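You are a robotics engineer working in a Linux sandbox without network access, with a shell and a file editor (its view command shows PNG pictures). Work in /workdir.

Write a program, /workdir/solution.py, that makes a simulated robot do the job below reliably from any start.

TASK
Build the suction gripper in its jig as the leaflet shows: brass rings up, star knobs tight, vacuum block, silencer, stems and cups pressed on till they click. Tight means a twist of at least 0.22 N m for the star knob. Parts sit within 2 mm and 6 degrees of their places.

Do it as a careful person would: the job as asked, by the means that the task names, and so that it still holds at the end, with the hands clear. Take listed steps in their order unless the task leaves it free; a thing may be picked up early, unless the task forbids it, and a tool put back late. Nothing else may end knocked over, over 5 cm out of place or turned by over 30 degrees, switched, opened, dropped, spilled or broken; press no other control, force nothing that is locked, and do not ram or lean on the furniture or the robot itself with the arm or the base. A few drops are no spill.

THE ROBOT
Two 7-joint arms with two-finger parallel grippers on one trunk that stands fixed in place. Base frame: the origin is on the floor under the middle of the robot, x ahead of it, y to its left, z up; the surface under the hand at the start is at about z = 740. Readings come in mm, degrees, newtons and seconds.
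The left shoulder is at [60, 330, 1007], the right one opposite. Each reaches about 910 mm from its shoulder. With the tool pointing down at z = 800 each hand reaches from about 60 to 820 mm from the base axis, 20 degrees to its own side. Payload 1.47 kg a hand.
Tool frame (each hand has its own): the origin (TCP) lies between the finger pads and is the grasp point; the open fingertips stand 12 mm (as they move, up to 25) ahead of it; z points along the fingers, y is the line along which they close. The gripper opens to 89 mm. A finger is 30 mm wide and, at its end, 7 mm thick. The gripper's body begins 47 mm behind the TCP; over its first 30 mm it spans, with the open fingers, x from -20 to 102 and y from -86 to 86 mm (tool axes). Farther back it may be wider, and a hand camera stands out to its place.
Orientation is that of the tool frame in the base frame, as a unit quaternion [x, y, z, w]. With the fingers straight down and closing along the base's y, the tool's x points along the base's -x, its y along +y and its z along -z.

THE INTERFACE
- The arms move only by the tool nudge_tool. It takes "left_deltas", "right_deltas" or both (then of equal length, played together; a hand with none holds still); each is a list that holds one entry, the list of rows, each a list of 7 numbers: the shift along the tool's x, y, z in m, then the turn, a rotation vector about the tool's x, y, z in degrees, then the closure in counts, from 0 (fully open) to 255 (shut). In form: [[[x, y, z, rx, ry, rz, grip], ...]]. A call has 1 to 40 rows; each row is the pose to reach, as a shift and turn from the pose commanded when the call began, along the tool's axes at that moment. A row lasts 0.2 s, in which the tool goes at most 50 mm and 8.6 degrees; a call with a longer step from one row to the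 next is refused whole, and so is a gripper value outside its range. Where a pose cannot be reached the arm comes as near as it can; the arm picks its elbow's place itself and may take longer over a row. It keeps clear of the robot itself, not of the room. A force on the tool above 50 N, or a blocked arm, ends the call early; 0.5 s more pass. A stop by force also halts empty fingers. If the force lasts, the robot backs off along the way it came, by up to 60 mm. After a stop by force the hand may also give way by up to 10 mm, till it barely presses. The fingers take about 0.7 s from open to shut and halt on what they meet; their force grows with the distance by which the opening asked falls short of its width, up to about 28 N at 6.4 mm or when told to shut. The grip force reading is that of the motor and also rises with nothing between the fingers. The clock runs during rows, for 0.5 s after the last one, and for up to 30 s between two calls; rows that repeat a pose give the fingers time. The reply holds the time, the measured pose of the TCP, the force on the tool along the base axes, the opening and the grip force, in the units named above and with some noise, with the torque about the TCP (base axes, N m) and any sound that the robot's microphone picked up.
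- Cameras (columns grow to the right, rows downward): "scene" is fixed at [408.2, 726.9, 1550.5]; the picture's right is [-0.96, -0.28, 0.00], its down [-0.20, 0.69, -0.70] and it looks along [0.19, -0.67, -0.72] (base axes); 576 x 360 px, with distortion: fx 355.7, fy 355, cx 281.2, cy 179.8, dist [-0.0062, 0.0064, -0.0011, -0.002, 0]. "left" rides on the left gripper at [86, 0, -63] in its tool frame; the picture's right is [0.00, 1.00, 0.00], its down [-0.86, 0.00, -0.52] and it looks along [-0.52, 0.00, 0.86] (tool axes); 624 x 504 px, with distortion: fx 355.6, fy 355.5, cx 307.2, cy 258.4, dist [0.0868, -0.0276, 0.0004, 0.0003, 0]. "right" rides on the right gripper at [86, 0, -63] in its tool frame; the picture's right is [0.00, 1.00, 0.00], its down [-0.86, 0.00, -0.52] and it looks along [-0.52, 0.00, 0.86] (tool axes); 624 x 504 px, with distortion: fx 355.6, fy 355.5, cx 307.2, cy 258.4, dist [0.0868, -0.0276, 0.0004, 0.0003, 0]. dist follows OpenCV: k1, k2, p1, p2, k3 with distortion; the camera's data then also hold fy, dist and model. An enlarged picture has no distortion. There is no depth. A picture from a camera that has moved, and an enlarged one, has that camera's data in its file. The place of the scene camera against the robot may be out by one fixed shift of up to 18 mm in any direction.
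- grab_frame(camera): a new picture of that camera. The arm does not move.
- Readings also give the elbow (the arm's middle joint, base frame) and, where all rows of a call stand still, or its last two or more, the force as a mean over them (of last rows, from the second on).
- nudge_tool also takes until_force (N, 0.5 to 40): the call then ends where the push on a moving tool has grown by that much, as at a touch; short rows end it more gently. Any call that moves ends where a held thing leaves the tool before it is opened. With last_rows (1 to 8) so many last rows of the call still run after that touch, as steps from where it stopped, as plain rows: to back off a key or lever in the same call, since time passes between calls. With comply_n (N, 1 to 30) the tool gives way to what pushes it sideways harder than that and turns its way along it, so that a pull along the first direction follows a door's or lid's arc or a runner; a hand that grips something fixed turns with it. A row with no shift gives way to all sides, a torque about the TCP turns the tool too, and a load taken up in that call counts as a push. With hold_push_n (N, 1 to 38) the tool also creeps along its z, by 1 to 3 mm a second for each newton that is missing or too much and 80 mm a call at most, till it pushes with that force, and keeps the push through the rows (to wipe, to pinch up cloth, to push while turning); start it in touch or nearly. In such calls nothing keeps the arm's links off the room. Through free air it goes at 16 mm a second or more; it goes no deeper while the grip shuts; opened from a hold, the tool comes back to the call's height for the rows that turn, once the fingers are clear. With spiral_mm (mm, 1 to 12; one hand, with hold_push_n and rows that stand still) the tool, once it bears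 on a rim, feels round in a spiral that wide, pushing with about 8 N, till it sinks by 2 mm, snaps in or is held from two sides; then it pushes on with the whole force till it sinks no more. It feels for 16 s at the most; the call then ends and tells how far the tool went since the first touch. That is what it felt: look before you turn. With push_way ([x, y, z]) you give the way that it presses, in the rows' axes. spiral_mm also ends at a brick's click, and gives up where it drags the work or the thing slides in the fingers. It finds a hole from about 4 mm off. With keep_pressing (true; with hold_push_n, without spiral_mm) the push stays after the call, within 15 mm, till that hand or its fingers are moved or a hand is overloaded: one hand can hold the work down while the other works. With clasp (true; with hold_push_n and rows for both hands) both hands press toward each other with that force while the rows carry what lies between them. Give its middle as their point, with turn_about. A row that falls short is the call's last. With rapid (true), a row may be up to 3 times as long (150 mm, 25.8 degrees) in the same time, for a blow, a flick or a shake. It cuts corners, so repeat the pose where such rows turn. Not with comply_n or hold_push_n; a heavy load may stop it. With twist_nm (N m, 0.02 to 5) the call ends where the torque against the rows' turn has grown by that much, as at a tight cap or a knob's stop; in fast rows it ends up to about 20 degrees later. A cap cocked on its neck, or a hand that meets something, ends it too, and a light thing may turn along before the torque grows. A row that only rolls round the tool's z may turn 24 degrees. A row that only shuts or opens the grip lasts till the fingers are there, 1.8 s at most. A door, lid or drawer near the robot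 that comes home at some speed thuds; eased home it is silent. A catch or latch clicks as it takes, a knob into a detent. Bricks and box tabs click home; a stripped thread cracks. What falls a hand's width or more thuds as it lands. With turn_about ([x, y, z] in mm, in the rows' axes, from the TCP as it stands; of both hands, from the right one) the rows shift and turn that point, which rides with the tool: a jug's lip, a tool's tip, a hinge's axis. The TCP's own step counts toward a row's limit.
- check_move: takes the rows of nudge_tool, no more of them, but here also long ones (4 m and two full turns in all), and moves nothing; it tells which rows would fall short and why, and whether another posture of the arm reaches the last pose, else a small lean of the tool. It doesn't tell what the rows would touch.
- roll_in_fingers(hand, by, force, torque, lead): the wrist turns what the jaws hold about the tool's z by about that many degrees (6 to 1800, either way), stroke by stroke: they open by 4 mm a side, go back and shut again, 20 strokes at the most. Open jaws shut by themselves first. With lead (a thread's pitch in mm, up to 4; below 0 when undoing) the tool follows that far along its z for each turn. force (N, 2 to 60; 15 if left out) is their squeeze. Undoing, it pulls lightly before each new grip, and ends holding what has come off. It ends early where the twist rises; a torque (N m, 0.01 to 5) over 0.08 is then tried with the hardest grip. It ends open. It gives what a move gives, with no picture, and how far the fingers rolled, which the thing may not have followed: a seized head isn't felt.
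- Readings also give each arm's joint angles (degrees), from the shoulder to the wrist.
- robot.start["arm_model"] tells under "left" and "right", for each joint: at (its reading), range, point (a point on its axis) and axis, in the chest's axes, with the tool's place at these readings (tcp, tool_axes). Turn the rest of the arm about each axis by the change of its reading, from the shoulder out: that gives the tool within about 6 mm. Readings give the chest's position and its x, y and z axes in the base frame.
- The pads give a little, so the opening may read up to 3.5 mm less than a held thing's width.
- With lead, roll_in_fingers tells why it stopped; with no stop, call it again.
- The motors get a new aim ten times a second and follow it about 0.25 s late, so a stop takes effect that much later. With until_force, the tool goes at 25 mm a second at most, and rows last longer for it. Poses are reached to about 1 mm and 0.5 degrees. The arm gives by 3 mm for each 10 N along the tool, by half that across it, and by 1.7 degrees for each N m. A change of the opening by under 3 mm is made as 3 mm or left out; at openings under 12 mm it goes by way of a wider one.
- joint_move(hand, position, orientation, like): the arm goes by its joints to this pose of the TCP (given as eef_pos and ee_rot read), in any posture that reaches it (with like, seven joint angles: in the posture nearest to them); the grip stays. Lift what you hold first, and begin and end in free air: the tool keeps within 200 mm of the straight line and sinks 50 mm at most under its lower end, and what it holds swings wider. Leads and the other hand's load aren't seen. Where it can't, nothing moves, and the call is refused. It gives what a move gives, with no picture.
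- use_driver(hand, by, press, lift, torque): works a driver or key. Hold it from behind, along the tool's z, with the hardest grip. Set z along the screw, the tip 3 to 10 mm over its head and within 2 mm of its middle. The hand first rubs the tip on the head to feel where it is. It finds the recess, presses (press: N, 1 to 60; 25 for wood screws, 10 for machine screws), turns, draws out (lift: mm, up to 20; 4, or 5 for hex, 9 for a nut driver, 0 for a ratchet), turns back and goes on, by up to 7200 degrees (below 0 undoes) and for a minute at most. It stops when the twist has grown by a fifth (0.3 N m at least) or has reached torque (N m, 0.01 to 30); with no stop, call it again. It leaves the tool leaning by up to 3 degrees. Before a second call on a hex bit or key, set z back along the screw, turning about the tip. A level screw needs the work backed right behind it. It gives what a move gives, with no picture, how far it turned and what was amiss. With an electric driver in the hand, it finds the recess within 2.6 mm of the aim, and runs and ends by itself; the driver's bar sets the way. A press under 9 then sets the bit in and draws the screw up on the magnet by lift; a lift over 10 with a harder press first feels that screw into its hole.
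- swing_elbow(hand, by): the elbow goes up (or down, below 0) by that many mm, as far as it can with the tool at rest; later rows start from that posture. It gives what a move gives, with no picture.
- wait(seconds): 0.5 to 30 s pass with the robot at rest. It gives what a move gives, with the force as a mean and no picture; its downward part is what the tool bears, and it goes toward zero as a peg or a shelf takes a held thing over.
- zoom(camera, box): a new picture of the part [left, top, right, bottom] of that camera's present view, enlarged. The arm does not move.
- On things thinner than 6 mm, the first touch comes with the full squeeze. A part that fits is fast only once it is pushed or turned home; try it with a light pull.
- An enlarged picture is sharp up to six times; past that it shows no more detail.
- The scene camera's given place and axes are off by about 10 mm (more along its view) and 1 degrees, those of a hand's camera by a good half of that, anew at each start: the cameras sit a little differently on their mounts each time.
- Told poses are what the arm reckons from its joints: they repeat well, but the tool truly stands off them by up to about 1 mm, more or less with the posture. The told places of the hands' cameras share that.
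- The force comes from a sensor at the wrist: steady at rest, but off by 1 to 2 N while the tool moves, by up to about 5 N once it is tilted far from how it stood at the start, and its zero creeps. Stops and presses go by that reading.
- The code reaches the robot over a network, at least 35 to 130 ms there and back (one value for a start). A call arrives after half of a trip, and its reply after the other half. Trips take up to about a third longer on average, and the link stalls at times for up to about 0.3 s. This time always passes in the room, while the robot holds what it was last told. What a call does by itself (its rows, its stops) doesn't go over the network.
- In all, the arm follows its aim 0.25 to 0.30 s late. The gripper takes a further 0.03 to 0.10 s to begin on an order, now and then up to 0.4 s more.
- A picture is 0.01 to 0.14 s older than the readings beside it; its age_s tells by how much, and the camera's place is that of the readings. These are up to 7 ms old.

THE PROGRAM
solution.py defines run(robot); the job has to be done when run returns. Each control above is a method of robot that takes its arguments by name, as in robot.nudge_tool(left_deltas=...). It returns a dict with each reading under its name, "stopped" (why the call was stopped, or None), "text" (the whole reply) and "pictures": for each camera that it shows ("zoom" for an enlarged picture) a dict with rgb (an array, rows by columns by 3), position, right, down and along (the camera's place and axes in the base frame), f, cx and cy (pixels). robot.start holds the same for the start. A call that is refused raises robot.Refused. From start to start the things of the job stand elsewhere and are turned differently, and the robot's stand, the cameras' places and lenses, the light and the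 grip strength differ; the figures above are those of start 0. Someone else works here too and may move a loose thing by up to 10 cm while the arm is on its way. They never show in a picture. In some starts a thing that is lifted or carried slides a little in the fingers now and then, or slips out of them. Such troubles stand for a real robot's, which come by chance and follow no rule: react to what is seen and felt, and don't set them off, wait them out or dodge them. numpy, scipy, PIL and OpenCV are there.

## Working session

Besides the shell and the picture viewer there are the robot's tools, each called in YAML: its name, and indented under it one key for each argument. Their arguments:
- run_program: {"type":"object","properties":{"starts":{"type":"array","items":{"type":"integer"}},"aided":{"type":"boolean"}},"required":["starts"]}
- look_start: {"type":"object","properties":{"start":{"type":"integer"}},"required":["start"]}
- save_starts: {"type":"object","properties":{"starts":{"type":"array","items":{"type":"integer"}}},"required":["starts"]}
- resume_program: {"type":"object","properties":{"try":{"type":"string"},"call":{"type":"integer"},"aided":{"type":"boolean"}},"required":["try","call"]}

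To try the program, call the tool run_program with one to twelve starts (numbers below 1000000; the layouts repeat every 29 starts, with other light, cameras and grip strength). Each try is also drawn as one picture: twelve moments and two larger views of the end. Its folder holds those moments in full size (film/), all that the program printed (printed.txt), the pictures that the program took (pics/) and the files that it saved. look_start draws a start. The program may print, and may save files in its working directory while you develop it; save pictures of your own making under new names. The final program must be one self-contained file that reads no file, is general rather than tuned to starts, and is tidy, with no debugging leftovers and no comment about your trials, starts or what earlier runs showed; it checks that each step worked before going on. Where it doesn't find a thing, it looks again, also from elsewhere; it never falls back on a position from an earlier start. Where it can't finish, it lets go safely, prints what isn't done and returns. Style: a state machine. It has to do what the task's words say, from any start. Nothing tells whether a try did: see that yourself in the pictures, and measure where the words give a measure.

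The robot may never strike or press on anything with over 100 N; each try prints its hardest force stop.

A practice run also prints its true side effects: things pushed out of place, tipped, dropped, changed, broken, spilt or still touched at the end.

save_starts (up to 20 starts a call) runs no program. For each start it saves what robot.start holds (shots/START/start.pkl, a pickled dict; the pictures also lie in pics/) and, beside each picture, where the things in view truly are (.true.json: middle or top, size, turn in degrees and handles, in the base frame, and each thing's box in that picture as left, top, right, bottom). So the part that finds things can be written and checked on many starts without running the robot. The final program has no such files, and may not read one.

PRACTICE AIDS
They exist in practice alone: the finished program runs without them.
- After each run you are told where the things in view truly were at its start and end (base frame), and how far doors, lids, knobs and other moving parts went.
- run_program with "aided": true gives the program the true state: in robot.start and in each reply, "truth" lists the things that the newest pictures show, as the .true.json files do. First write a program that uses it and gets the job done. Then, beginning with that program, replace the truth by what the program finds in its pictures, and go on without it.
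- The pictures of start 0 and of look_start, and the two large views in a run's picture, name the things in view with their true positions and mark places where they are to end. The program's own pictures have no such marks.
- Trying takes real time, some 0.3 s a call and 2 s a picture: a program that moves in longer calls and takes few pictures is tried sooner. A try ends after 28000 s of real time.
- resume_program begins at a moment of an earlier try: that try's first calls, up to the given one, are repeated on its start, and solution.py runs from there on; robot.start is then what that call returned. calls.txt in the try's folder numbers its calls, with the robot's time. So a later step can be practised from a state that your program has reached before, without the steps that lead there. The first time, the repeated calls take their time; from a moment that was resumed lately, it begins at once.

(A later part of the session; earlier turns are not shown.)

```bash
cd /workdir && cat src/a_geom.py src/b_models.py src/e_bench.py
```

```text
import heapq
import itertools
from dataclasses import dataclass, replace
from enum import Enum, auto
from functools import lru_cache

import cv2
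import numpy as np
from scipy.optimize import least_squares
from scipy.spatial.transform import Rotation

UP = np.array([0.0, 0.0, 1.0])
TABLE = 740.0
MAT, GREY, RED, ORANGE, YELLOW, BLUE, CREAM, DARK = (1 << i for i in range(8))


# ------------------------------------------------------------------ geometry

def unit(v):
    v = np.asarray(v, float)
    return v / np.maximum(np.linalg.norm(v, axis=-1, keepdims=True), 1e-9)


def dot(a, b):
    return (a * b).sum(-1)


def shift(x=0.0, y=0.0, z=0.0):
    pose = np.eye(4)
    pose[:3, 3] = x, y, z
    return pose


def turn(x=0.0, y=0.0, z=0.0):
    """Pose that turns by a rotation vector in degrees."""
    pose = np.eye(4)
    pose[:3, :3] = cv2.Rodrigues(np.radians(np.array([x, y, z], float)))[0]
    return pose


def small(v):
    """Pose from a shift (mm) and a rotation vector (degrees)."""
    return shift(*v[:3]) @ turn(*v[3:6])


def vector(pose):
    return np.r_[pose[:3, 3], Rotation.from_matrix(pose[:3, :3]).as_rotvec(degrees=True)]


def inv(pose):
    return np.linalg.inv(pose)


def apply(pose, points):
    return np.asarray(points, float) @ pose[:3, :3].T + pose[:3, 3]


def heading(direction):
    return float(np.degrees(np.arctan2(direction[1], direction[0])))


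def angle_between(a, b):
    return float(np.degrees(np.arccos(np.clip(unit(a) @ unit(b), -1, 1))))


def wrap(angle, period=360.0):
    return (angle + period / 2) % period - period / 2


def within(points, low, high):
    return ((points > low) & (points < high)).all(-1)


def spaced(a, b, step):
    """Evenly spread points between a and b, without the ends."""
    a, b = np.asarray(a, float), np.asarray(b, float)
    n = max(1, round(np.linalg.norm(b - a) / step))
    return a + np.multiply.outer((np.arange(n) + 0.5) / n, b - a)


def circle(x, y, z, r, step):
    t = np.linspace(0, 2 * np.pi, max(8, round(2 * np.pi * r / step)), endpoint=False)
    return np.c_[x + r * np.cos(t), y + r * np.sin(t), z + 0 * t], np.c_[-np.sin(t), np.cos(t), 0 * t]


def loop(corners):
    return [(corners[i - 1], corners[i]) for i in range(len(corners))]


def rectangle(x0, x1, y0, y1, z):
    return loop([(x0, y0, z), (x1, y0, z), (x1, y1, z), (x0, y1, z)])


def uprights(x0, x1, y0, y1, z0, z1):
    return [((x, y, z0), (x, y, z1)) for x in (x0, x1) for y in (y0, y1)]


def wireframe(x0, x1, y0, y1, z0, z1):
    return rectangle(x0, x1, y0, y1, z0) + rectangle(x0, x1, y0, y1, z1) + uprights(x0, x1, y0, y1, z0, z1)


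class Shape:
    """A rigid form: its solids, their coloured skin, and the edges that a camera can see on it.

    boxes are (x0, x1, y0, y1, z0, z1, colour); cones and cores are (x, y, z0, r0, z1, r1, colour)
    about z, and cones also show an outline; lines are (from, to); rings are (x, y, z, r) about z;
    bores are rings that lie sunk in the top and show from above.
    """

    def __init__(self, boxes=(), cones=(), cores=(), lines=(), rings=(), bores=(), step=2.0, grain=4.0, see_through=False):
        boxes = np.array(boxes, float).reshape(-1, 7)
        self.low = np.minimum(boxes[:, 0:6:2], boxes[:, 1:6:2])
        self.high = np.maximum(boxes[:, 0:6:2], boxes[:, 1:6:2])
        self.cones = np.array(cones, float).reshape(-1, 7)
        self.rounds = np.array([*cones, *cores], float).reshape(-1, 7)
        self.step, self.see_through = step, see_through
        self.bores = [circle(*ring, step / 2) for ring in bores]
        strokes = [(np.zeros((0, 3)), np.zeros((0, 3)))] + [circle(*ring, step) for ring in rings]
        strokes += [self.stroke(a, b) for a, b in lines]
        self.points, self.tangents = (np.vstack(part) for part in zip(*strokes))
        patches = []
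        for low, high, colour in zip(self.low, self.high, boxes[:, 6]):
            ticks = [np.r_[a, spaced(a, b, grain), b] for a, b in zip(low, high)]
            grid = np.stack(np.meshgrid(*ticks), -1).reshape(-1, 3)
            faces = ((grid == low) | (grid == high)).sum(1)
            patches += [(grid[faces == 1], colour), (grid[faces > 1], 0)]
        for x, y, z0, r0, z1, r1, colour in self.rounds:
            patches += [(circle(x, y, z, r, grain)[0], colour) for z, r in spaced((z0, r0), (z1, r1), grain)]
            for z, rim in ((z0, r0), (z1, r1)):
                patches += [(circle(x, y, z, r, grain)[0], colour) for r in spaced(0, rim, grain)]
                patches.append((circle(x, y, z, rim, grain)[0], 0))
        skin = np.vstack([points for points, _ in patches])
        colours = np.concatenate([np.full(len(points), int(colour)) for points, colour in patches])
        outside = self.distance(skin) > -0.3
        self.skin, self.colours = skin[outside], colours[outside]
        self.bounds = self.skin.min(0), self.skin.max(0)
        self.centre = sum(self.bounds) / 2
        self.radius = np.linalg.norm(self.skin - self.centre, axis=1).max()

    def stroke(self, a, b):
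        points = spaced(a, b, self.step)
        return points, np.tile(unit(np.subtract(b, a)), (len(points), 1))

    def edges(self, eye):
        """The edge points that can be seen from the eye, and their directions."""
        strokes = [(self.points, self.tangents)]
        for x, y, z0, r0, z1, r1, _ in self.cones:
            rel = eye - [x, y, z0]
            c = (r0 + (r1 - r0) / (z1 - z0) * rel[2]) / max(np.hypot(rel[0], rel[1]), 1e-6)
            if abs(c) < 1:
                for t in np.arctan2(rel[1], rel[0]) + np.array([-1, 1]) * np.arccos(c):
                    strokes.append(self.stroke((x + r0 * np.cos(t), y + r0 * np.sin(t), z0),
                                               (x + r1 * np.cos(t), y + r1 * np.sin(t), z1)))
        points, tangents = (np.vstack(part) for part in zip(*strokes))
        seen = ~self.hides(points, eye) | self.see_through
        strokes = [(points[seen], tangents[seen])] + self.bores * bool(eye[2] > np.hypot(eye[0], eye[1]))
        return tuple(np.vstack(part) for part in zip(*strokes))

    def hides(self, points, eye, grow=-0.2):
        """Which of the points this shape hides from the eye."""
        points = points[:, None]
        ray = eye - points
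        ray = np.where(np.abs(ray) < 1e-6, 1e-6, ray)
        t0, t1 = (self.low - grow - points) / ray, (self.high + grow - points) / ray
        hidden = (np.maximum(np.minimum(t0, t1).max(2), 0) < np.minimum(np.maximum(t0, t1).min(2), 1)).any(1)
        x, y, z0, r0, z1, r1, _ = self.rounds.T
        (px, py, pz), (dx, dy, dz) = np.moveaxis(points, 2, 0), np.moveaxis(ray, 2, 0)
        t0, t1 = (z0 - grow - pz) / dz, (z1 + grow - pz) / dz
        low, high = np.maximum(np.minimum(t0, t1), 0), np.minimum(np.maximum(t0, t1), 1)
        nearest = np.clip(((x - px) * dx + (y - py) * dy) / (dx * dx + dy * dy), low, high)
        for t in (low, nearest, high):
            radius = r0 + (r1 - r0) * (pz + t * dz - z0) / (z1 - z0) + grow
            hidden |= ((low < high) & (np.hypot(px + t * dx - x, py + t * dy - y) < radius)).any(1)
        return hidden

    def distance(self, points):
        """How far each point is from the shape; below zero inside it."""
        best = np.full(len(points), 1e4)
        for low, high in zip(self.low, self.high):
            best = np.minimum(best, beyond(*(np.abs(points - (low + high) / 2) - (high - low) / 2).T))
        for x, y, z0, r0, z1, r1, _ in self.rounds:
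            radial = np.hypot(points[:, 0] - x, points[:, 1] - y) - np.interp(points[:, 2], (z0, z1), (r0, r1))
            best = np.minimum(best, beyond(radial, np.abs(points[:, 2] - (z0 + z1) / 2) - (z1 - z0) / 2))
        return best


def beyond(*gaps):
    """Signed distance from the gaps along perpendicular axes."""
    return np.sqrt(sum(np.maximum(gap, 0) ** 2 for gap in gaps)) + np.minimum(np.maximum.reduce(gaps), 0)


# ------------------------------------------------------------------ the things, in mm

SIDES = (-1, 1)
METAL = GREY | DARK


def lathe(profile, colour, ribs=(), bores=()):
    """A turned part from its (z, radius) profile."""
    cones = [(0, 0, z0, r0, z1, r1, colour) for (z0, r0), (z1, r1) in zip(profile, profile[1:]) if z1 > z0]
    return Shape(cones=cones, rings=[(0, 0, z, r) for z, r in [*profile, *ribs]], bores=bores, step=1.0, grain=3.0)


def jig_shape():
    boxes = [(-61, 61, -129, 129, 0, 10, METAL), (-20, 20, -25, 25, 10, 14, BLUE)]
    lines = rectangle(-60.8, 60.8, -129, 129, 10) + rectangle(-19.7, 19.7, -25, 25, 26)
    lines += wireframe(-26.9, 26.9, -33.9, 33.9, 10, 26)
    for s in SIDES:
        y = 85 * s
        boxes += [(19.7 * s, 26.9 * s, -33.9, 33.9, 10, 26, BLUE), (-20, 20, 25 * s, 33.9 * s, 10, 26, BLUE),
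                  (-9.9, 9.9, y - 9.9, y + 9.9, 10, 30, BLUE)]
        lines += wireframe(-9.9, 9.9, y - 9.9, y + 9.9, 10, 30)
        for x0, x1 in ((37.1, 46.9), (-37.1, -46.9)):
            boxes.append((x0, x1, y - 18.8, y + 18.8, 10, 49.8, BLUE))
            lines += rectangle(x0, x1, y - 18.8, y + 18.8, 10) + uprights(x0, x1, y - 18.8, y + 18.8, 10, 56)
            lines += [((x, y - 13.3, 49.8), (x, y + 13.3, 49.8)) for x in (x0, x1)]
            for k in SIDES:
                boxes.append((x0, x1, y + 13.3 * k, y + 18.8 * k, 49.8, 56, BLUE))
                lines += [((x0, y + k * side, z), (x1, y + k * side, z)) for side, z in ((18.8, 56), (13.3, 49.8))]
    return Shape(boxes, lines=lines, step=3.0)


def rack_shape():
    boxes = [(-16.5, 16.5, -88, 88, 0, 14, CREAM), (-9, 9, -103, 103, 0, 3, 0)]
    rings = [(0, y, 14, 6.5) for y in (-36, 0, 36, 72)] + [(0, -68, 14, 5)]
    return Shape(boxes, lines=rectangle(-16.5, 16.5, -88, 88, 14), rings=rings, step=3.0)


def bin_shape():
    lines = [((-114, -70, 0), (-114, 70, 0)), ((-120, -61, 80), (-120, 61, 80))]
    for s in SIDES:
        lines += [((-114, 70 * s, 0), (-118, 75 * s, 125)), ((-118, 75 * s, 125), (-60, 75 * s, 125))]
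    return Shape([(-120, 117, -75, 75, 0, 125, YELLOW)], lines=lines, step=5.0, grain=10.0, see_through=True)


def leaflet_shape():
    """The leaflet on its stand; the origin is the middle of its lower edge."""
    def face(y, s):
        return 0.5 * s, y, 0.866 * s

    heights = (0, 6, 14, 24, 40, 60, 85, 115, 150, 190, 230, 265)
    boxes = [(0.577 * z0 - 1, 193, -211, 211, z0, z1, 0) for z0, z1 in zip(heights, heights[1:])]
    lines = [(face(y, 3), face(y, 188)) for y in (-210, -201, 0, 201, 210)]
    lines += [(face(y, 99), face(y, 188)) for y in (-100, 100)]
    lines += [(face(-201, s), face(201, s)) for s in (2, 11, 98, 187)]
    return Shape(boxes, lines=lines, step=8.0, grain=12.0, see_through=True)


def beam_shape():
    bar, foot = (-114.8, 114.8, -12.6, 12.6, 15.7, 35.8), (-24.4, 24.4, -17.9, 17.9, 0, 15.7)
    pegs = [(x * s, r, z) for s in SIDES for x, r, z in ((85, 3.85, 58), (15, 2.9, 42))]
    return Shape([(*bar, METAL), (*foot, ORANGE)], cones=[(x, 0, 35.8, r, z - 1, r, METAL) for x, r, z in pegs],
                 lines=wireframe(*bar) + wireframe(*foot), rings=[(x, 0, z, r - 0.85) for x, r, z in pegs])


def arm_shape():
    bar = (-85, 85, -12.5, 12.5, 0.3, 11.7)
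    rings = [(70 * s, 0, 12, r) for s in SIDES for r in (7.3, 11)] + [(0, 0, 12, 5.3)]
    shape = Shape([(*bar, METAL)], lines=wireframe(*bar), rings=rings, step=1.5)
    ringed = (shape.skin[:, 2] > 11.6) & (np.hypot(np.abs(shape.skin[:, 0]) - 70, shape.skin[:, 1]) < 13)
    shape.colours[ringed] = 0
    brass = np.vstack([circle(70 * s, 0, 12, 9.2, 1.0)[0] for s in SIDES])
    shape.skin, shape.colours = np.vstack([shape.skin, brass]), np.r_[shape.colours, np.full(len(brass), YELLOW | CREAM)]
    return shape


def knob_shape():
    t = np.radians(np.arange(0, 360, 5))
    r = 17.8 + 1.3 * np.cos(6 * t)
    lines = [line for z in (8.4, 21.4) for line in loop(np.c_[r * np.cos(t), r * np.sin(t), z + 0 * t])]
    lobes = [(13.6 * np.cos(a), 13.6 * np.sin(a), 8.4, 5.3, 21.4, 5.3, ORANGE) for a in t[::12]]
    return Shape(cones=[(0, 0, 0, 8.9, 8.4, 8.9, ORANGE)], cores=[(0, 0, 8.4, 16.3, 21.4, 16.3, ORANGE), *lobes],
                 lines=lines, rings=[(0, 0, 21.5, 4.35), (0, 0, 0, 4.7), (0, 0, 0, 8.9)])


def block_shape():
    body = (-24, 24, -12.95, 12.95, 0.15, 23.85)
    rings = [(0, 0, 23.9, 5), (-15, 0, 0, 4), (15, 0, 0, 4)]
    return Shape([(*body, BLUE), (-30, 30, -4, 4, 10, 18, YELLOW)], lines=wireframe(*body), rings=rings, step=1.2)


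@lru_cache(None)
def gripper_shape(opening):
    """Fingers, body, camera and wrist in the tool frame, at a whole number of mm of opening."""
    half, tip = opening / 2, fingertip(opening)
    knuckle = np.interp(opening, (0, 19, 44, 89), (54, 61, 72, 86))
    boxes = [(-24, 24, -51, 51, -100, -42, 0), (-36, 36, -51, 51, -150, -100, 0), (-57, -24, -30, 30, -120, -78, 0),
             (20, 100, -20, 20, -130, -80, 0), (70, 96, -14, 14, -104, -65, 0), (70, 108, -14, 14, -104, -80, 0)]
    for s in SIDES:
        boxes += [(-15, 15, half * s, (half + 7) * s, tip - 13, tip, 0),
                  (-15, 15, half * s, (half + 12) * s, tip - 38, tip - 13, 0),
                  (-17, 17, half * s, (half + 26) * s, tip - 56, tip - 36, 0),
                  (-19, 19, min(half, 25) * s, knuckle * s, -95, tip - 52, 0)]
    return Shape(boxes, cores=[(0, 0, -295, 46, -150, 44, 0)], grain=12.0)


def fingertip(opening):
    """How far the fingertips stand ahead of the TCP."""
    return float(np.interp(opening, (0, 19, 44, 68, 89), (24.5, 25, 23.5, 19, 12)))


@dataclass
class Pinch:
    """A way to take a part: the pads close on `centre` along `axis` (None: any diameter), `width` apart.

    The fingers go down to `depth` below the centre; the face that they press on reaches `face` above it.
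    """
    centre: tuple
    axis: tuple
    width: float
    depth: float
    face: float = 0.0
    cost: float = 0.0


@dataclass(eq=False)
class Kind:
    """A kind of thing, which looks the same every `period` degrees about its z (0: it is round).

    Its middle lies within `key_reach` of something of the colour `key`. `rests` are the ways it can lie,
    the handiest first. It enters its seat by `entry`, and stands `proud` of it until it is fastened;
    for that the fingertips come down to the height `top`, `work_opening` apart.
    """
    name: str
    shape: Shape
    period: float = 360.0
    key: int = 0
    key_reach: float = 0.0
    rests: tuple = ()
    pinches: tuple = ()
    entry: float = 0.0
    proud: float = 0.0
    top: float = 0.0
    work_opening: float = 0.0
    grip_opening: float = 0.0

    @property
    def keyed(self):
        """Whether its turn matters in its seat."""
        return self.period == 180


X, Y, Z = np.eye(3)
UPRIGHT = np.eye(4)


def lying(height, angle, spin=0.0):
    return shift(z=height) @ turn(y=angle) @ turn(z=spin)


JIG = Kind('jig', jig_shape(), 180, BLUE)
RACK = Kind('rack', rack_shape())
BIN = Kind('bin', bin_shape())
LEAFLET = Kind('leaflet', leaflet_shape())
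BEAM = Kind('main beam', beam_shape(), 180, ORANGE, 20, (UPRIGHT,),
            tuple(Pinch((x, 0, 26), Y, 25, 9, 10, abs(x) / 25) for x in (0, -25, 25, -50, 50)), entry=12, top=90)
ARM = Kind('cross arm', arm_shape(), 180, METAL, 6, (UPRIGHT,),
           tuple(Pinch((x, 0, 6), Y, 25, 4, 6, abs(x) / 30) for x in (0, -18, 18, -40, 40, -66, 66)), entry=22, top=50)
KNOB = Kind('star knob', knob_shape(), 60, ORANGE, 6, (UPRIGHT, lying(19, 90), lying(5.2, 36), lying(22, 180)),
            (Pinch((0, 0, 15), None, 38, 7, 6), Pinch((0, 0, 11), Z, 22, 7, 6, 1.0)),
            entry=10, proud=7, top=9.5, work_opening=52)
BLOCK = Kind('vacuum block', block_shape(), 180, BLUE, 6, (UPRIGHT, lying(13, 90, 90), lying(24, 180)),
             (*(Pinch((x, 0, 12), Y, 26, 8, 10, abs(x) / 20) for x in (0, -12, 12)), Pinch((0, 0, 14), X, 60, 10, 0, 1.5)),
             entry=6, proud=1, top=24, work_opening=14)
SILENCER = Kind('silencer', lathe([(0, 2.5), (1.5, 4), (10, 4), (10, 8), (36.4, 8), (38, 6.4)], GREY),
                0, GREY, 0, (lying(8, 90), lying(38, 180)),
                (Pinch((0, 0, 27), None, 16, 6.5, 2), Pinch((0, 0, 33), None, 16, 6.5, 2, 0.3),
                 Pinch((0, 0, 17), None, 16, 6.5, 2, 0.3), Pinch((0, 0, 19), Z, 38, 6.5, 0, 1.0)), entry=10, proud=1.5, top=38)
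STEM = Kind('cup stem', lathe([(0, 4.8), (1.2, 6), (11.5, 6), (11.5, 9), (17.5, 9), (17.5, 6.8), (36.5, 6.8), (36.5, 8),
                               (40.5, 8), (40.5, 3.5), (47.9, 3.5), (49, 2.4)], 0,
                              ribs=[(z, 6.8) for z in (20.5, 22.5, 26.5, 28.5, 32.5, 34.5)]),
            0, 0, 0, (lying(9.6, 92.4),),
            (Pinch((0, 0, 15), None, 18, 7.5), Pinch((0, 0, 38.5), None, 16, 6.5, 0, 2.0),
             Pinch((0, 0, 24.5), Z, 49, 7, 0, 1.0)), entry=11.5, proud=1.5, top=49)
CUP = Kind('suction cup', lathe([(0, 9), (9, 9), (12, 12.5), (15, 9.7), (22, 14.9)], RED,
                                ribs=[(22, 13.9)], bores=[(0, 0, 15.8, 3.6)]),
           0, RED, 4, (UPRIGHT, lying(8.8, 75), lying(22, 180)), (Pinch((0, 0, 20), None, 30, 10),),
           entry=8.5, proud=1.5, top=22, work_opening=18, grip_opening=19)


# ------------------------------------------------------------------ the bench

FAINT, LIKELY, CERTAIN = 0.2, 0.45, 0.6
PARTS = {BEAM: 1, KNOB: 2, BLOCK: 1, CUP: 4, ARM: 2, STEM: 4, SILENCER: 1}


@dataclass(eq=False)
class Seat:
    """A place in the finished gripper, in the jig's frame, and the part that has been put there."""
    kind: Kind
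    pose: np.ndarray
    parent: 'Seat' = None
    part: Thing = None
    fastened: bool = False
    done: bool = False
    reviewed: bool = False
    tries: int = 0


def leaflet_steps():
    """The seats in the leaflet's order; the far rings come first, as the hand reaches past the near ones."""
    beam = Seat(BEAM, shift(z=14) @ turn(z=90))
    arms = {s: Seat(ARM, shift(0, 85 * s, 50), beam) for s in SIDES}
    knobs = [Seat(KNOB, shift(0, 85 * s, 62), beam) for s in SIDES]
    block = Seat(BLOCK, shift(z=50) @ turn(z=90), beam)
    stems = [Seat(STEM, shift(x, 85 * s, 50.5), arms[s]) for x in (70, -70) for s in SIDES]
    cups = [Seat(CUP, raised(stem.pose, 40.5), stem) for stem in stems]
    return [beam, *arms.values(), *knobs, block, Seat(SILENCER, shift(z=64), block), *stems, *cups]


class Bench:
    """What is known about the things on the bench."""

    def __init__(self):
        self.jig = None
        self.seats = leaflet_steps()
        self.fixtures, self.loose = [], []
        self.mat = None

    @property
    def built(self):
        return [seat.part for seat in self.seats if seat.part]

    @property
    def future(self):
        """The parts as they will stand in the seats that are still empty."""
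        return [Thing(seat.kind, self.place_of(seat)) for seat in self.seats if not seat.part]

    def things(self, *without):
        return [t for t in (*self.built[::-1], self.jig, *self.loose, *self.fixtures) if t and t not in without]

    def place_of(self, seat):
        """Where the seat is, given how the part under it has come to stand."""
        pose = self.jig.pose @ seat.pose
        if seat.parent and seat.parent.part:
            move = seat.parent.part.pose @ inv(self.jig.pose @ seat.parent.pose)
            pose[:2, 3] = apply(move, pose[:3, 3])[:2]
        return pose

    def missing(self, kind):
        return PARTS[kind] - sum(t.kind is kind for t in self.built + self.loose)

    def holds(self, points):
        """Which points lie over the part of the bench where things can be."""
        return within(points[:, :2], self.mat[0] - (20, 140), self.mat[1] + (170, 140))

    def map_out(self, views):
        """Find the mat, and the things that stand around the jig."""
        cells = []
        for view in views:
            level = view.level(400, 4.0)
            green = cv2.erode((level.colours & MAT > 0).astype(np.uint8), np.ones((7, 7))) > 0
            cells.append(np.rint(spots(view, level, green, TABLE)[:, :2] / 10))
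        self.mat = 10 * np.percentile(np.unique(np.vstack(cells), axis=0), (1.5, 98.5), axis=0) + [[-18], [18]]
        self.fixtures = []
        for kind, middle, extent, turns, grain in ((RACK, (50, -270), (60, 60), 6, 2.0), (BIN, (320, -450), (70, 70), 8, 3.0),
                                                   (LEAFLET, (220, 0), (130, 260), 18, 4.0)):
            yaws = heading(self.jig.pose[:, 0]) + np.arange(-turns, turns + 1, 2)
            thing = sweep_region(kind, views, apply(self.jig.pose, (*middle, 0)), extent, yaws, grain)
            thing.pose = fit([thing], views, (5, 5, 0.01, 0.01, 0.01, 2), 1.5 * grain, self.things()) @ thing.pose
            self.fixtures.append(thing)

    def confirm(self, views, point, reach):
        """Fit the loose parts near the point anew where the pictures show them well; forget those that are gone."""
        for part in [p for p in self.loose if np.linalg.norm(p.centre - point) < reach + p.shape.radius]:
            others = self.things(part)
            if max(visible_edges(view, part, others)[2] for view in views) > 0.6:
                seen = locate(part, views, others)
                if seen.quality > LIKELY:
                    part.pose, part.quality = seen.pose, seen.quality
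                else:
                    self.loose.remove(part)

    def on_plate(self, points):
        return within(apply(inv(self.jig.pose), points)[:, :2], (-61, -129), (61, 129))

    def is_new(self, thing):
        return self.missing(thing.kind) > 0 and not any(overlap(thing, t) for t in self.things())

    def find(self, views):
        """Search the pictures for the parts that lie on the bench in their usual way."""
        for kind in PARTS:
            tries = self.missing(kind) + (8 if kind is STEM else 4)
            found = search(kind, kind.rests[0], views, self.things(), self.holds, TABLE, tries)
            for thing in sorted(found, key=lambda t: -t.quality):
                if thing.quality > LIKELY and self.is_new(thing):
                    self.loose.append(thing)

    def suspects(self, kind, views, tries):
        """Where the pictures may show a part, however it lies on the bench or on the jig's plate; the likeliest first."""
        found = [thing for rest in kind.rests for allowed, support in ((self.holds, TABLE), (self.on_plate, TABLE + 10))
                 for thing in search(kind, rest, views, self.things(), allowed, support, tries)]
        return sorted((t for t in found if t.quality > FAINT and self.is_new(t)), key=lambda t: -t.quality)
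```

```bash
cd /workdir && cat src/c_vision.py
```

```text
# ------------------------------------------------------------------ vision

MOUNT = shift(86, 0, -63)
MOUNT[:3, :3] = np.array([[0, 1, 0], [-0.8558, 0, -0.5173], [-0.5173, 0, 0.8558]]).T
DIRECTIONS = 8


@dataclass(eq=False)
class Thing:
    kind: Kind
    pose: np.ndarray
    quality: float = 0.0

    @property
    def shape(self):
        return self.kind.shape

    @property
    def centre(self):
        return apply(self.pose, self.shape.centre)

    def hides(self, points, eye, grow=0.5):
        back = inv(self.pose)
        return self.shape.hides(apply(back, points), apply(back, eye), grow)


class Camera:
    """What is learnt about one hand camera: the error of its told place, and the mat's colour in it."""

    def __init__(self):
        self.correction = np.eye(4)
        self.mat = None

    def learn_colour(self, rgb):
        logs = np.log(cv2.GaussianBlur(rgb.astype(np.float32), (0, 0), 1.5) + 4)[::3, ::3].reshape(-1, 3)
        red, blue = logs[:, 0] - logs[:, 1], logs[:, 2] - logs[:, 1]
        green = (red < -0.08) & (red > -0.5) & (red + blue < -0.14) & (blue < 0.08) & (logs[:, 1] > 4)
        if green.mean() > 0.25 or self.mat is None:
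            self.mat = np.median(logs[green if green.any() else ~green], axis=0)


class View:
    """One picture of a hand camera."""

    def __init__(self, picture, camera, opening):
        self.rgb = np.ascontiguousarray(picture['rgb'])
        self.camera = camera
        self.gripper = gripper_shape(round(opening))
        self.told = shift(*picture['position'])
        self.told[:3, :3] = Rotation.from_matrix(np.array([picture[k] for k in ('right', 'down', 'along')]).T).as_matrix()
        self.focal = np.array([picture['f'], picture.get('fy', picture['f'])])
        self.middle = np.array([picture['cx'], picture['cy']])
        self.wide = 'dist' in picture
        self.dist = picture['dist'] if self.wide else np.zeros(5)
        self.tool = self.told @ inv(MOUNT)
        self.soft = cv2.GaussianBlur(np.sqrt(self.rgb.astype(np.float32) / 255), (0, 0), 0.8)
        self.noise = float(np.median(np.linalg.norm(self.soft[::3, 2:] - self.soft[::3, :-2], axis=2))) / 2
        self.levels, self.tracked = {}, {}

    @property
    def pose(self):
        return self.told @ self.camera.correction

    @property
    def eye(self):
        return self.pose[:3, 3]

    def scale(self, point):
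        """Pixels to the mm at a point."""
        return self.focal[0] / np.linalg.norm(point - self.eye)

    def rebase(self, move):
        """Take it that the hand truly stood elsewhere, by that move."""
        self.told, self.tool = move @ self.told, move @ self.tool

    def pixels(self, points):
        """Pixels of points in the camera's frame."""
        depth = np.maximum(points[..., 2], 1e-3)
        x, y = np.clip(points[..., 0] / depth, -1.5, 1.5), np.clip(points[..., 1] / depth, -1.5, 1.5)
        k1, k2, p1, p2, _ = self.dist
        r2 = x * x + y * y
        k = 1 + k1 * r2 + k2 * r2 * r2
        bent = [x * k + 2 * p1 * x * y + p2 * (r2 + 2 * x * x), y * k + 2 * p2 * x * y + p1 * (r2 + 2 * y * y)]
        return self.middle + self.focal * np.stack(bent, -1)

    def inside(self, pixels, border=3):
        return within(pixels, border, np.array(self.rgb.shape[1::-1]) - 1 - border)

    def behind_fingers(self, points, grow=1.5):
        back = inv(self.tool)
        lens = apply(back, self.eye)
        points = apply(back, points)
        return self.gripper.hides(points, lens + 30 * unit(points - lens)[:, None], grow)

    def shows(self, points, hiders=()):
        """Which points of the room lie in the picture with nothing before them."""
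        seen = self.inside(self.pixels(apply(inv(self.pose), points))) & ~self.behind_fingers(points)
        for thing in hiders:
            along = unit(points - self.eye)
            close = seen & (np.linalg.norm(np.cross(thing.centre - self.eye, along), axis=1) < thing.shape.radius + 2)
            seen[close] = ~thing.hides(points[close], self.eye)
        return seen

    def colours(self, rgb):
        """The colour classes, as bits, of smoothed pixel values."""
        logs = np.log(rgb + 4) - self.camera.mat
        a, b = logs[..., 0] - logs[..., 1] - 0.17, logs[..., 2] - logs[..., 1] - 0.09
        light = logs.max(-1)
        mat = (a < -0.085) & (a > -0.4) & (a + b < -0.15) & (b > -0.25) & (light > -1.3)
        classes = {MAT: mat,
                   GREY: (a > -0.11) & (a < 0.16) & (np.abs(b) < 0.2) & (a + b > -0.19) & (light > -0.9),
                   DARK: (np.abs(a) < 0.3) & (np.abs(b) < 0.3) & (light < -0.55) & ~mat,
                   RED: (a > 0.35) & (b > -0.45 * a),
                   ORANGE: (a > 0.3) & (b < -0.45 * a) & (b > -2.2 * a),
                   YELLOW: (a > 0) & (a < 0.55) & (b < -0.3) & (b < -1.5 * a),
                   BLUE: (b > 0.2) & (a < -0.03),
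                   CREAM: (a > 0.02) & (a < 0.25) & (b < -0.1) & (b > -0.45) & (light > -0.3)}
        return sum(mask.astype(np.uint8) * np.uint8(bit) for bit, mask in classes.items())

    def level(self, distance, grain):
        """The picture prepared for searching, with pixels of about `grain` mm at that distance."""
        shrink = 1.5 ** max(0, round(np.log(grain * self.focal[0] / distance) / np.log(1.5)))
        if shrink not in self.levels:
            self.levels[shrink] = Level(self, shrink)
        return self.levels[shrink]


class Level:
    """A shrunk, undistorted picture as colour classes and edge strength by direction."""

    def __init__(self, view, shrink):
        self.focal, self.middle = view.focal / shrink, view.middle / shrink
        self.size = np.round(np.array(view.rgb.shape[1::-1]) / shrink).astype(int)
        u, v = np.meshgrid(np.arange(self.size[0]), np.arange(self.size[1]))
        self.rays = np.dstack([(np.dstack([u, v]) - self.middle) / self.focal, 1 + 0 * u]).astype(np.float32)
        source = view.pixels(self.rays).astype(np.float32)
        rgb = cv2.remap(cv2.GaussianBlur(view.rgb.astype(np.float32), (0, 0), 0.55 * shrink + 0.2), source, None,
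                        cv2.INTER_LINEAR, borderMode=cv2.BORDER_REPLICATE)
        blocked = view.behind_fingers(apply(view.pose, 200 * self.rays[1::3, 1::3].reshape(-1, 3)), 2.0)
        blocked = blocked.reshape(self.rays[1::3, 1::3].shape[:2]).astype(np.uint8)
        self.valid = view.inside(source, 1) & (cv2.resize(blocked, tuple(self.size)) == 0)
        self.valid[[0, -1]] = self.valid[:, [0, -1]] = False
        self.colours = view.colours(rgb) * self.valid
        soft = np.sqrt(rgb / 255)
        dx, dy = cv2.Sobel(soft, -1, 1, 0, scale=1 / 8), cv2.Sobel(soft, -1, 0, 1, scale=1 / 8)
        angles = np.arange(DIRECTIONS) * np.pi / DIRECTIONS
        across = np.stack([np.linalg.norm(dy * np.cos(t) - dx * np.sin(t), axis=2) for t in angles], -1)
        floor = 0.004 + 1.5 * view.noise / shrink
        strength = np.clip((across - 1.2 * np.roll(across, DIRECTIONS // 2, -1) - floor) / 0.025, 0, 1).astype(np.float32)
        self.corners = np.minimum(*np.split(cv2.blur(strength, (15, 15)), 2, -1)).max(-1)
        self.edges = (255 * (0.7 * cv2.dilate(strength, np.ones((3, 3))) + 0.3 * strength)).astype(np.uint8)

    def cells(self, points):
        uv = np.rint(self.middle + self.focal * points[..., :2] / np.maximum(points[..., 2:], 1e-3))
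        uv = np.clip(uv, 0, self.size - 1).astype(np.int32)
        return uv[..., 1], uv[..., 0]


def thin(count, limit):
    return np.linspace(0, count - 1, min(count, limit)).astype(int)


def visible_skin(shape, eye, limit):
    pick = np.flatnonzero(shape.colours)
    pick = pick[thin(len(pick), 3 * limit)]
    pick = pick[~shape.hides(shape.skin[pick], eye)]
    return shape.skin[pick], shape.colours[pick]


def sweep(view, shape, pose, offsets, grain, count=90):
    """Evidence, from -0.5 to 0.5, that the shape stands at the pose shifted by each of the offsets."""
    back = inv(view.pose)
    placed = back @ pose
    level = view.level(np.linalg.norm(apply(placed, shape.centre)), grain)
    eye = inv(placed)[:3, 3]
    points, tangents = shape.edges(eye)
    pick = thin(len(points), count)
    points, tangents = apply(placed, points[pick]), tangents[pick] @ placed[:3, :3].T
    flat = tangents[:, :2] * points[:, 2:] - points[:, :2] * tangents[:, 2:]
    direction = np.rint(np.arctan2(flat[:, 1], flat[:, 0]) * DIRECTIONS / np.pi).astype(int) % DIRECTIONS
    moves = (offsets @ back[:3, :3].T).astype(np.float32)[:, None]
    v, u = level.cells(points.astype(np.float32) + moves)
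    evidence = ((level.edges[v, u, direction] / np.float32(255) - 0.3) * level.valid[v, u]).mean(1)
    skin, colours = visible_skin(shape, eye, 25)
    if len(skin):
        v, u = level.cells(apply(placed, skin).astype(np.float32) + moves)
        evidence += 0.6 * ((((level.colours[v, u] & colours) > 0) - 0.7) * level.valid[v, u]).mean(1)
    return evidence


def match_edges(view, placed, points, tangents, reach):
    """For each edge point: the edge's normal in the picture, the nearest real edge and its strength."""
    pixels = view.pixels(apply(placed, points))
    along = unit(view.pixels(apply(placed, points + 0.1 * tangents)) - pixels)
    normals = np.c_[-along[:, 1], along[:, 0]]
    steps = np.arange(-np.ceil(2.5 * reach + 2), np.ceil(2.5 * reach + 2) + 0.1, 0.5)
    line = pixels[:, None] + normals[:, None] * steps[None, :, None]
    profile = sum(cv2.remap(view.soft, (line + side * along[:, None]).astype(np.float32), None, cv2.INTER_LINEAR,
                            borderMode=cv2.BORDER_REPLICATE) for side in (-1.5, 0, 1.5)) / 3
    slope, steps = np.linalg.norm(profile[:, 2:] - profile[:, :-2], axis=2), steps[1:-1]
    peaks = (slope[:, 1:-1] > slope[:, :-2]) & (slope[:, 1:-1] >= slope[:, 2:]) & (slope[:, 1:-1] > 0.008 + 1.5 * view.noise)
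    merit = peaks * np.minimum(slope[:, 1:-1], 0.05) * np.exp(-0.5 * (steps[1:-1] / reach) ** 2)
    best, rows = merit.argmax(1) + 1, np.arange(len(points))
    before, top, after = slope[rows, best - 1], slope[rows, best], slope[rows, best + 1]
    found = merit.max(1) > 0
    offsets = found * (steps[best] + 0.25 * (before - after) / np.minimum(before - 2 * top + after, -1e-6))
    return normals, pixels + normals * offsets[:, None], offsets, found * np.minimum(top / 0.04, 1)


def visible_edges(view, thing, hiders):
    points, tangents = thing.shape.edges(apply(inv(thing.pose), view.eye))
    seen = view.shows(apply(thing.pose, points), hiders) if len(points) else np.zeros(0, bool)
    return points[seen], tangents[seen], seen.mean() if len(points) else 0.0


def adjust(things, views, model, spread, slack, hiders=()):
    """Fit the parameters x of model(x) -> (move of the things, move of the camera) to the pictures' edges."""
    spread = np.asarray(spread, float)
    x = np.zeros(len(spread))
    for stage, reach_mm in enumerate(slack * np.array([1, 0.7, 0.5, 0.35, 0.25, 0.15, 0.1])):
        moves = [model(x + 1e-3 * e) for e in [0 * x, *np.eye(len(x))]]
        residuals, slopes, scales = [], [], []
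        for view, thing in itertools.product(views, things):
            placed = [inv(view.pose @ camera) @ move @ thing.pose for move, camera in moves]
            if stage in (0, 3):
                others = [Thing(t.kind, moves[0][0] @ t.pose) for t in things if t is not thing] + list(hiders)
                view.tracked[thing] = visible_edges(view, Thing(thing.kind, view.pose @ placed[0]), others)
            points, tangents, _ = view.tracked[thing]
            if len(points) < 5:
                continue
            reach = max(1.2, reach_mm * view.focal[0] / np.linalg.norm(apply(placed[0], points).mean(0)))
            normals, targets, _, weights = match_edges(view, placed[0], points, tangents, reach)
            errors = np.array([dot(view.pixels(apply(p, points)) - targets, normals) * weights for p in placed])
            residuals.append(errors[0])
            slopes.append((errors[1:] - errors[0]).T / 1e-3)
            scales.append(np.full(len(points), max(reach / 2.5, 0.6)))
        if not residuals:
            break
        r, jacobian, scale = np.concatenate(residuals), np.vstack(slopes), np.concatenate(scales)
        step = np.zeros(len(x))
        for _ in range(6):
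            w = 0.25 / (scale ** 2 + (r + jacobian @ step) ** 2)
            step = -np.linalg.solve(jacobian.T @ (jacobian * w[:, None]) + np.diag(spread ** -2.0),
                                    jacobian.T @ (w * r) + x / spread ** 2)
        x = x + step
    for view in views:
        view.tracked.clear()
    return model(x)


def fit(things, views, spread, slack=3.0, hiders=(), axes=UPRIGHT):
    """The move that lays the things on the pictures; spread is its likely size along and about the axes."""
    pivot = axes.copy()
    pivot[:3, 3] = things[0].centre
    back = inv(pivot)
    return adjust(things, views, lambda x: (pivot @ small(x) @ back, UPRIGHT), spread, slack, hiders)[0]


def judge(thing, view, hiders=()):
    """How well the picture agrees with the thing (0 to 1), and how much of the thing it can show."""
    points, tangents, share = visible_edges(view, thing, hiders)
    if len(points) < 8:
        return 0.0, 0.0
    placed = inv(view.pose) @ thing.pose
    tolerance = max(1.0, 0.5 * view.scale(thing.centre))
    _, _, offsets, weights = match_edges(view, placed, points, tangents, tolerance)
    quality = np.mean((np.abs(offsets) < tolerance) * np.minimum(2 * weights, 1))
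    skin, colours = visible_skin(thing.shape, inv(placed)[:3, 3], 60)
    seen = view.shows(apply(thing.pose, skin), hiders) if len(skin) else np.zeros(0, bool)
    if seen.sum() > 3:
        u, v = np.rint(view.pixels(apply(placed, skin[seen]))).astype(int).T
        quality *= min(1.0, np.mean(view.colours(255 * view.soft[v, u] ** 2) & colours[seen] > 0) / 0.8)
    return float(quality), share


def spots(view, level, mask, height):
    """Where the rays of the marked pixels meet the level plane at that height."""
    rays = level.rays[mask] @ view.pose[:3, :3].T
    rays = rays[rays[:, 2] < -0.45 * np.linalg.norm(rays, axis=1)]
    return view.eye + rays * ((height - view.eye[2]) / rays[:, 2:])


def key_spots(view, kind, height, pitch):
    """Grid points at which the picture has the colour and the corners to hold the middle of such a thing."""
    distance = (view.eye[2] - height) / max(-view.pose[2, 2], 0.5)
    level = view.level(distance, 1.2)
    reach = 2 * round(kind.key_reach * level.focal[0] / distance) + 1
    mask = cv2.dilate((level.colours & kind.key > 0).astype(np.uint8), np.ones((reach, reach))) > 0
    if kind.key & METAL:
        mask &= cv2.dilate(level.corners, np.ones((5, 5))) > 0.035
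    points = spots(view, level, mask & level.valid, height)
    cells = np.unique(np.rint(points[:, :2] / pitch), axis=0)
    return np.c_[cells * pitch, np.full(len(cells), height)]


def resting(rest, shape, support):
    """The pose of a resting thing whose middle is over the origin."""
    pose = shift(z=support) @ rest
    pose[:2, 3] -= apply(pose, shape.centre)[:2]
    return pose


def guesses(view, kind, rest, support, allowed, limit):
    """The most likely places in one picture, as (evidence, pose)."""
    start = resting(rest, kind.shape, support)
    grain = max(1.2, kind.shape.radius / 50)
    points = key_spots(view, kind, apply(start, kind.shape.centre)[2], 1.7 * grain)
    points = points[allowed(view, points)] * [1, 1, 0]
    period = kind.period if abs(rest[2, 2]) > 0.999 else 360
    yaws = np.linspace(0, period, max(1, int(period * kind.shape.radius / (230 * grain))), endpoint=False)
    evidence = np.zeros((len(yaws), len(points)))
    tiles = np.unique(np.floor(points / (70 * grain)), axis=0, return_inverse=True)[1].ravel()
    for tile in np.unique(tiles):
        middle = points[tiles == tile].mean(0)
        for row, yaw in zip(evidence, yaws):
            row[tiles == tile] = sweep(view, kind.shape, shift(*middle) @ turn(z=yaw) @ start, points[tiles == tile] - middle, grain)
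    found, best = [], evidence.max(0)
    while len(found) < limit and len(best) and best.max() > 0.05:
        i = best.argmax()
        found.append((best[i], shift(*points[i]) @ turn(z=yaws[evidence[:, i].argmax()]) @ start))
        best[np.linalg.norm(points - points[i], axis=1) < 0.6 * kind.shape.radius] = 0
    return found


def rib_guesses(view, kind, rest, support, allowed, limit):
    """The places at which one picture shows the ribs of a lying stem, as (evidence, pose)."""
    pitch, spacing, height = 0.6, 3.0, support + 14
    level = view.level(400, 6.0)
    points = spots(view, level, level.valid, height)
    points = points[np.linalg.norm(points - view.eye, axis=1) < 0.95 * view.focal[0]]
    if len(points) < 10:
        return []
    x, y = np.meshgrid(*(np.arange(low, high, pitch) for low, high in zip(points.min(0)[:2], points.max(0)[:2])))
    plane = np.stack([x, y, height + 0 * x], -1)
    source = view.pixels(apply(inv(view.pose), plane)).astype(np.float32)
    flat = cv2.remap(view.soft.mean(2), source, None, cv2.INTER_LINEAR, borderMode=cv2.BORDER_REPLICATE)
    fine = (flat - cv2.GaussianBlur(flat, (0, 0), 2.0)) * view.inside(source)
    u, v = np.meshgrid(*[pitch * np.arange(-20, 21)] * 2)
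    yaws, evidence = np.arange(0, 180, 10), []
    for yaw in np.radians(yaws):
        along, across = u * np.cos(yaw) + v * np.sin(yaw), v * np.cos(yaw) - u * np.sin(yaw)
        window = np.exp(-0.5 * ((along / 6) ** 2 + (across / 2.5) ** 2))
        window /= window.sum()
        waves = [cv2.filter2D(fine, -1, window * wave(2 * np.pi * along / spacing)) for wave in (np.cos, np.sin)]
        evidence.append(np.hypot(*waves) / (np.sqrt(np.abs(cv2.filter2D(fine ** 2, -1, window))) + 0.006))
    best = np.max(evidence, axis=0)
    peaks = (best > 0.17) & (best == cv2.dilate(best, np.ones((25, 25))))
    points, turns, marks = plane[peaks], yaws[np.array(evidence)[:, peaks].argmax(0)], best[peaks]
    start = resting(rest, kind.shape, support)
    order = [i for i in np.argsort(-marks) if allowed(view, points[[i]])[0]]
    return [(marks[i], shift(*points[i, :2]) @ turn(z=turns[i]) @ start) for i in order[:limit]]


def best_view(thing, views, hiders):
    """The picture that shows the thing best, if any shows enough of it."""
    shares = [visible_edges(view, thing, hiders)[2] for view in views]
    merits = [share ** 3 * view.scale(thing.centre) for view, share in zip(views, shares)]
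    best = int(np.argmax(merits))
    return views[best] if shares[best] > 0.35 else None


def settle(thing, view, hiders, slack=2.0, lift=0.1, lean=0.05):
    """The thing fitted to the picture; by default as one that rests on a level surface."""
    spread = (slack, slack, lift, lean, lean, 60 * slack / thing.shape.radius)
    result = Thing(thing.kind, fit([thing], [view], spread, slack, hiders) @ thing.pose)
    quality, share = judge(result, view, hiders)
    result.quality = quality * min(1.0, share / 0.6)
    return result


def about(point, move):
    return shift(*point) @ move @ shift(*-np.asarray(point))


def grid(*ticks):
    return np.array(list(itertools.product(*ticks)), float)


def sharpen(thing, view, turns, offsets):
    """The best of the thing's poses after one of the turns (about its middle) and one of the shifts."""
    poses = [about(thing.centre, move) @ thing.pose for move in turns]
    grain = max(0.6, thing.shape.radius / 90)
    evidence = np.array([sweep(view, thing.shape, pose, offsets, grain, 160) for pose in poses])
    row, column = np.unravel_index(evidence.argmax(), evidence.shape)
    return Thing(thing.kind, shift(*offsets[column]) @ poses[row])


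def spun(thing, view):
    """A knob turned about its axis to where the picture shows its lobes; other things as they are."""
    if thing.kind is not KNOB:
        return thing
    return sharpen(thing, view, [turn(*thing.pose[:3, 2] * a) for a in range(-30, 30, 5)], grid((-1, 0, 1), (-1, 0, 1), [0]))


def grounded(thing, eye, others):
    """The thing slid along the line of sight till it lies on the bench or on another thing."""
    ray, skin = unit(thing.centre - eye), apply(thing.pose, thing.shape.skin)
    near = [t for t in others if np.linalg.norm(t.centre - thing.centre) < t.shape.radius + thing.shape.radius]
    for step in np.arange(-15, 15.1, 0.5):
        points = skin + step * ray
        if points[:, 2].min() < TABLE or any(t.shape.distance(apply(inv(t.pose), points)).min() < -1.2 for t in near):
            break
    return Thing(thing.kind, shift(*step * ray) @ thing.pose)


def tumbled(thing, view, hiders):
    """The thing fitted to the picture as one that may lean on something."""
    leans, offsets = np.arange(-24, 25, 8), grid(np.arange(-4, 5), np.arange(-4, 5), [0])
    thing = sharpen(thing, view, [turn(*angles) for angles in grid(leans, leans, (-8, 0, 8))], offsets)
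    thing = grounded(settle(thing, view, hiders, 2.5, 3.0, 6.0), view.eye, hiders)
    return settle(thing, view, hiders, 1.0, 0.1, 3.0)


def locate(thing, views, hiders):
    """A resting thing whose place is roughly known, fitted to the best picture; a lying one may be end for end."""
    view = best_view(thing, views, hiders)
    if view is None:
        return Thing(thing.kind, thing.pose, 0.0)
    standing = abs(thing.pose[2, 2]) > 0.9
    turns = [0] if standing and not thing.kind.period else np.arange(-2, 3) * 100 / thing.shape.radius
    offsets = grid(np.arange(-7, 8), np.arange(-7, 8), [0])
    starts = [sharpen(thing, view, [turn(z=end + a) for a in turns], offsets) for end in ((0,) if standing else (0, 180))]
    options = [settle(spun(start, view), view, hiders) for start in (thing, *starts)]
    best = max(options, key=lambda t: t.quality)
    if 0.2 < best.quality < 0.8 and view.scale(best.centre) > 3:
        leaning = max((tumbled(option, view, hiders) for option in options[1:]), key=lambda t: t.quality)
        return leaning if leaning.quality > max(best.quality + 0.12, 0.6) else best
    return best


def seated(thing, views, hiders):
    """A part that has been put in a seat, fitted to the pictures: as it should stand, or else high or leaning."""
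    lean, view = 60 / thing.shape.radius, views[-1]
    high = sharpen(thing, view, [UPRIGHT], grid([0], [0], np.arange(-8, 8.1, 0.5)))
    options = []
    for start, spread, slack, favour in ((thing, (1, 1, 0.01, 0.01, 0.01, 1), 2.0, 0.15),
                                         (high, (0.5, 0.5, 1.5, lean, lean, 1), 1.5, 0.05),
                                         (thing, (3, 3, 3, 3 * lean, 3 * lean, 3), 5.0, 0.0)):
        start = spun(start, view)
        seen = Thing(thing.kind, fit([start], views, spread, slack, hiders) @ start.pose)
        seen.quality = judge(seen, view, hiders)[0]
        options.append((seen.quality + favour, seen))
    return max(options, key=lambda option: option[0])[1]


def search(kind, rest, views, known, allowed, support=TABLE, tries=4):
    """Things of a kind that lie a certain way in the pictures, apart from the known ones."""
    def free(view, points):
        keep = allowed(points)
        keep[keep] = view.shows(points[keep], known)
        return keep

    scouts = [view for view in views if view.wide == (kind.shape.radius > 40)] or views
    guesser = rib_guesses if kind is STEM else guesses
    ranked = [guess for view in scouts for guess in guesser(view, kind, rest, support, free, tries)]
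    found = []
    for _, pose in sorted(ranked, key=lambda guess: -guess[0]):
        thing = Thing(kind, pose)
        if len(found) < tries and all(np.linalg.norm(thing.centre - t.centre) > 0.5 * kind.shape.radius for t in found):
            found.append(locate(thing, views, known))
    return found


def overlap(a, b):
    if np.linalg.norm(a.centre - b.centre) > a.shape.radius + b.shape.radius:
        return False
    return bool(np.mean(b.shape.distance(apply(inv(b.pose) @ a.pose, a.shape.skin)) < -1.0) > 0.08
                or np.linalg.norm(a.centre - b.centre) < 6)


def sweep_region(kind, views, middle, extent, yaws, grain):
    """The best place for a large fixed thing within a region, by all the pictures together."""
    xs, ys = (np.arange(-e, e + 1, 1.7 * grain) for e in extent)
    offsets = np.array([(x, y, 0) for x in xs for y in ys])
    poses = [shift(middle[0], middle[1], TABLE) @ turn(z=yaw) for yaw in yaws]
    evidence = np.array([sum(sweep(view, kind.shape, pose, offsets, grain) for view in views) for pose in poses])
    row, column = np.unravel_index(evidence.argmax(), evidence.shape)
    return Thing(kind, shift(*offsets[column]) @ poses[row], float(evidence.max()))


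def calibrate(camera, views, jig):
    """Learn how a camera truly sits on its hand from pictures of the jig; gives the jig's place."""
    def model(x):
        return jig.pose @ shift(x[6], x[7]) @ turn(z=x[8]) @ inv(jig.pose), small(x)

    def errors(x):
        move, correction = model(x)
        gaps = [apply(inv(view.pose @ correction) @ move @ jig.pose, corners) - seen for view, seen in sightings]
        return np.r_[np.ravel(gaps), x / spread]

    spread = np.array([6, 6, 6, 1, 1, 1, 20, 20, 3.0])
    jig = Thing(JIG, shift(*jig.pose[:2, 3], TABLE) @ turn(z=wrap(heading(jig.pose[:, 0]), 180)))
    corners, sightings = np.array([(x, y, 20) for x in (-50, 50) for y in (-100, 100)]), []
    for view in views:
        rough = sweep_region(JIG, [view], jig.pose[:3, 3], (30, 30), heading(jig.pose[:, 0]) + np.arange(-4, 5, 2), 2.0)
        rough.pose = fit([rough], [view], (4, 4, 6, 1, 1, 2), 4.0) @ rough.pose
        if judge(rough, view)[0] > 0.45:
            sightings.append((view, apply(inv(view.pose) @ rough.pose, corners)))
    if len(sightings) < 3:
        return Thing(JIG, jig.pose, 0.0)
    move, correction = model(least_squares(errors, np.zeros(9), loss='soft_l1').x)
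    for slack in (3.0, 1.5):
        jig, camera.correction = Thing(JIG, move @ jig.pose), camera.correction @ correction
        move, correction = adjust([jig], views, model, spread, slack)
    jig, camera.correction = Thing(JIG, move @ jig.pose), camera.correction @ correction
    jig.quality = float(np.median([judge(jig, view)[0] for view in views]))
    return jig
```

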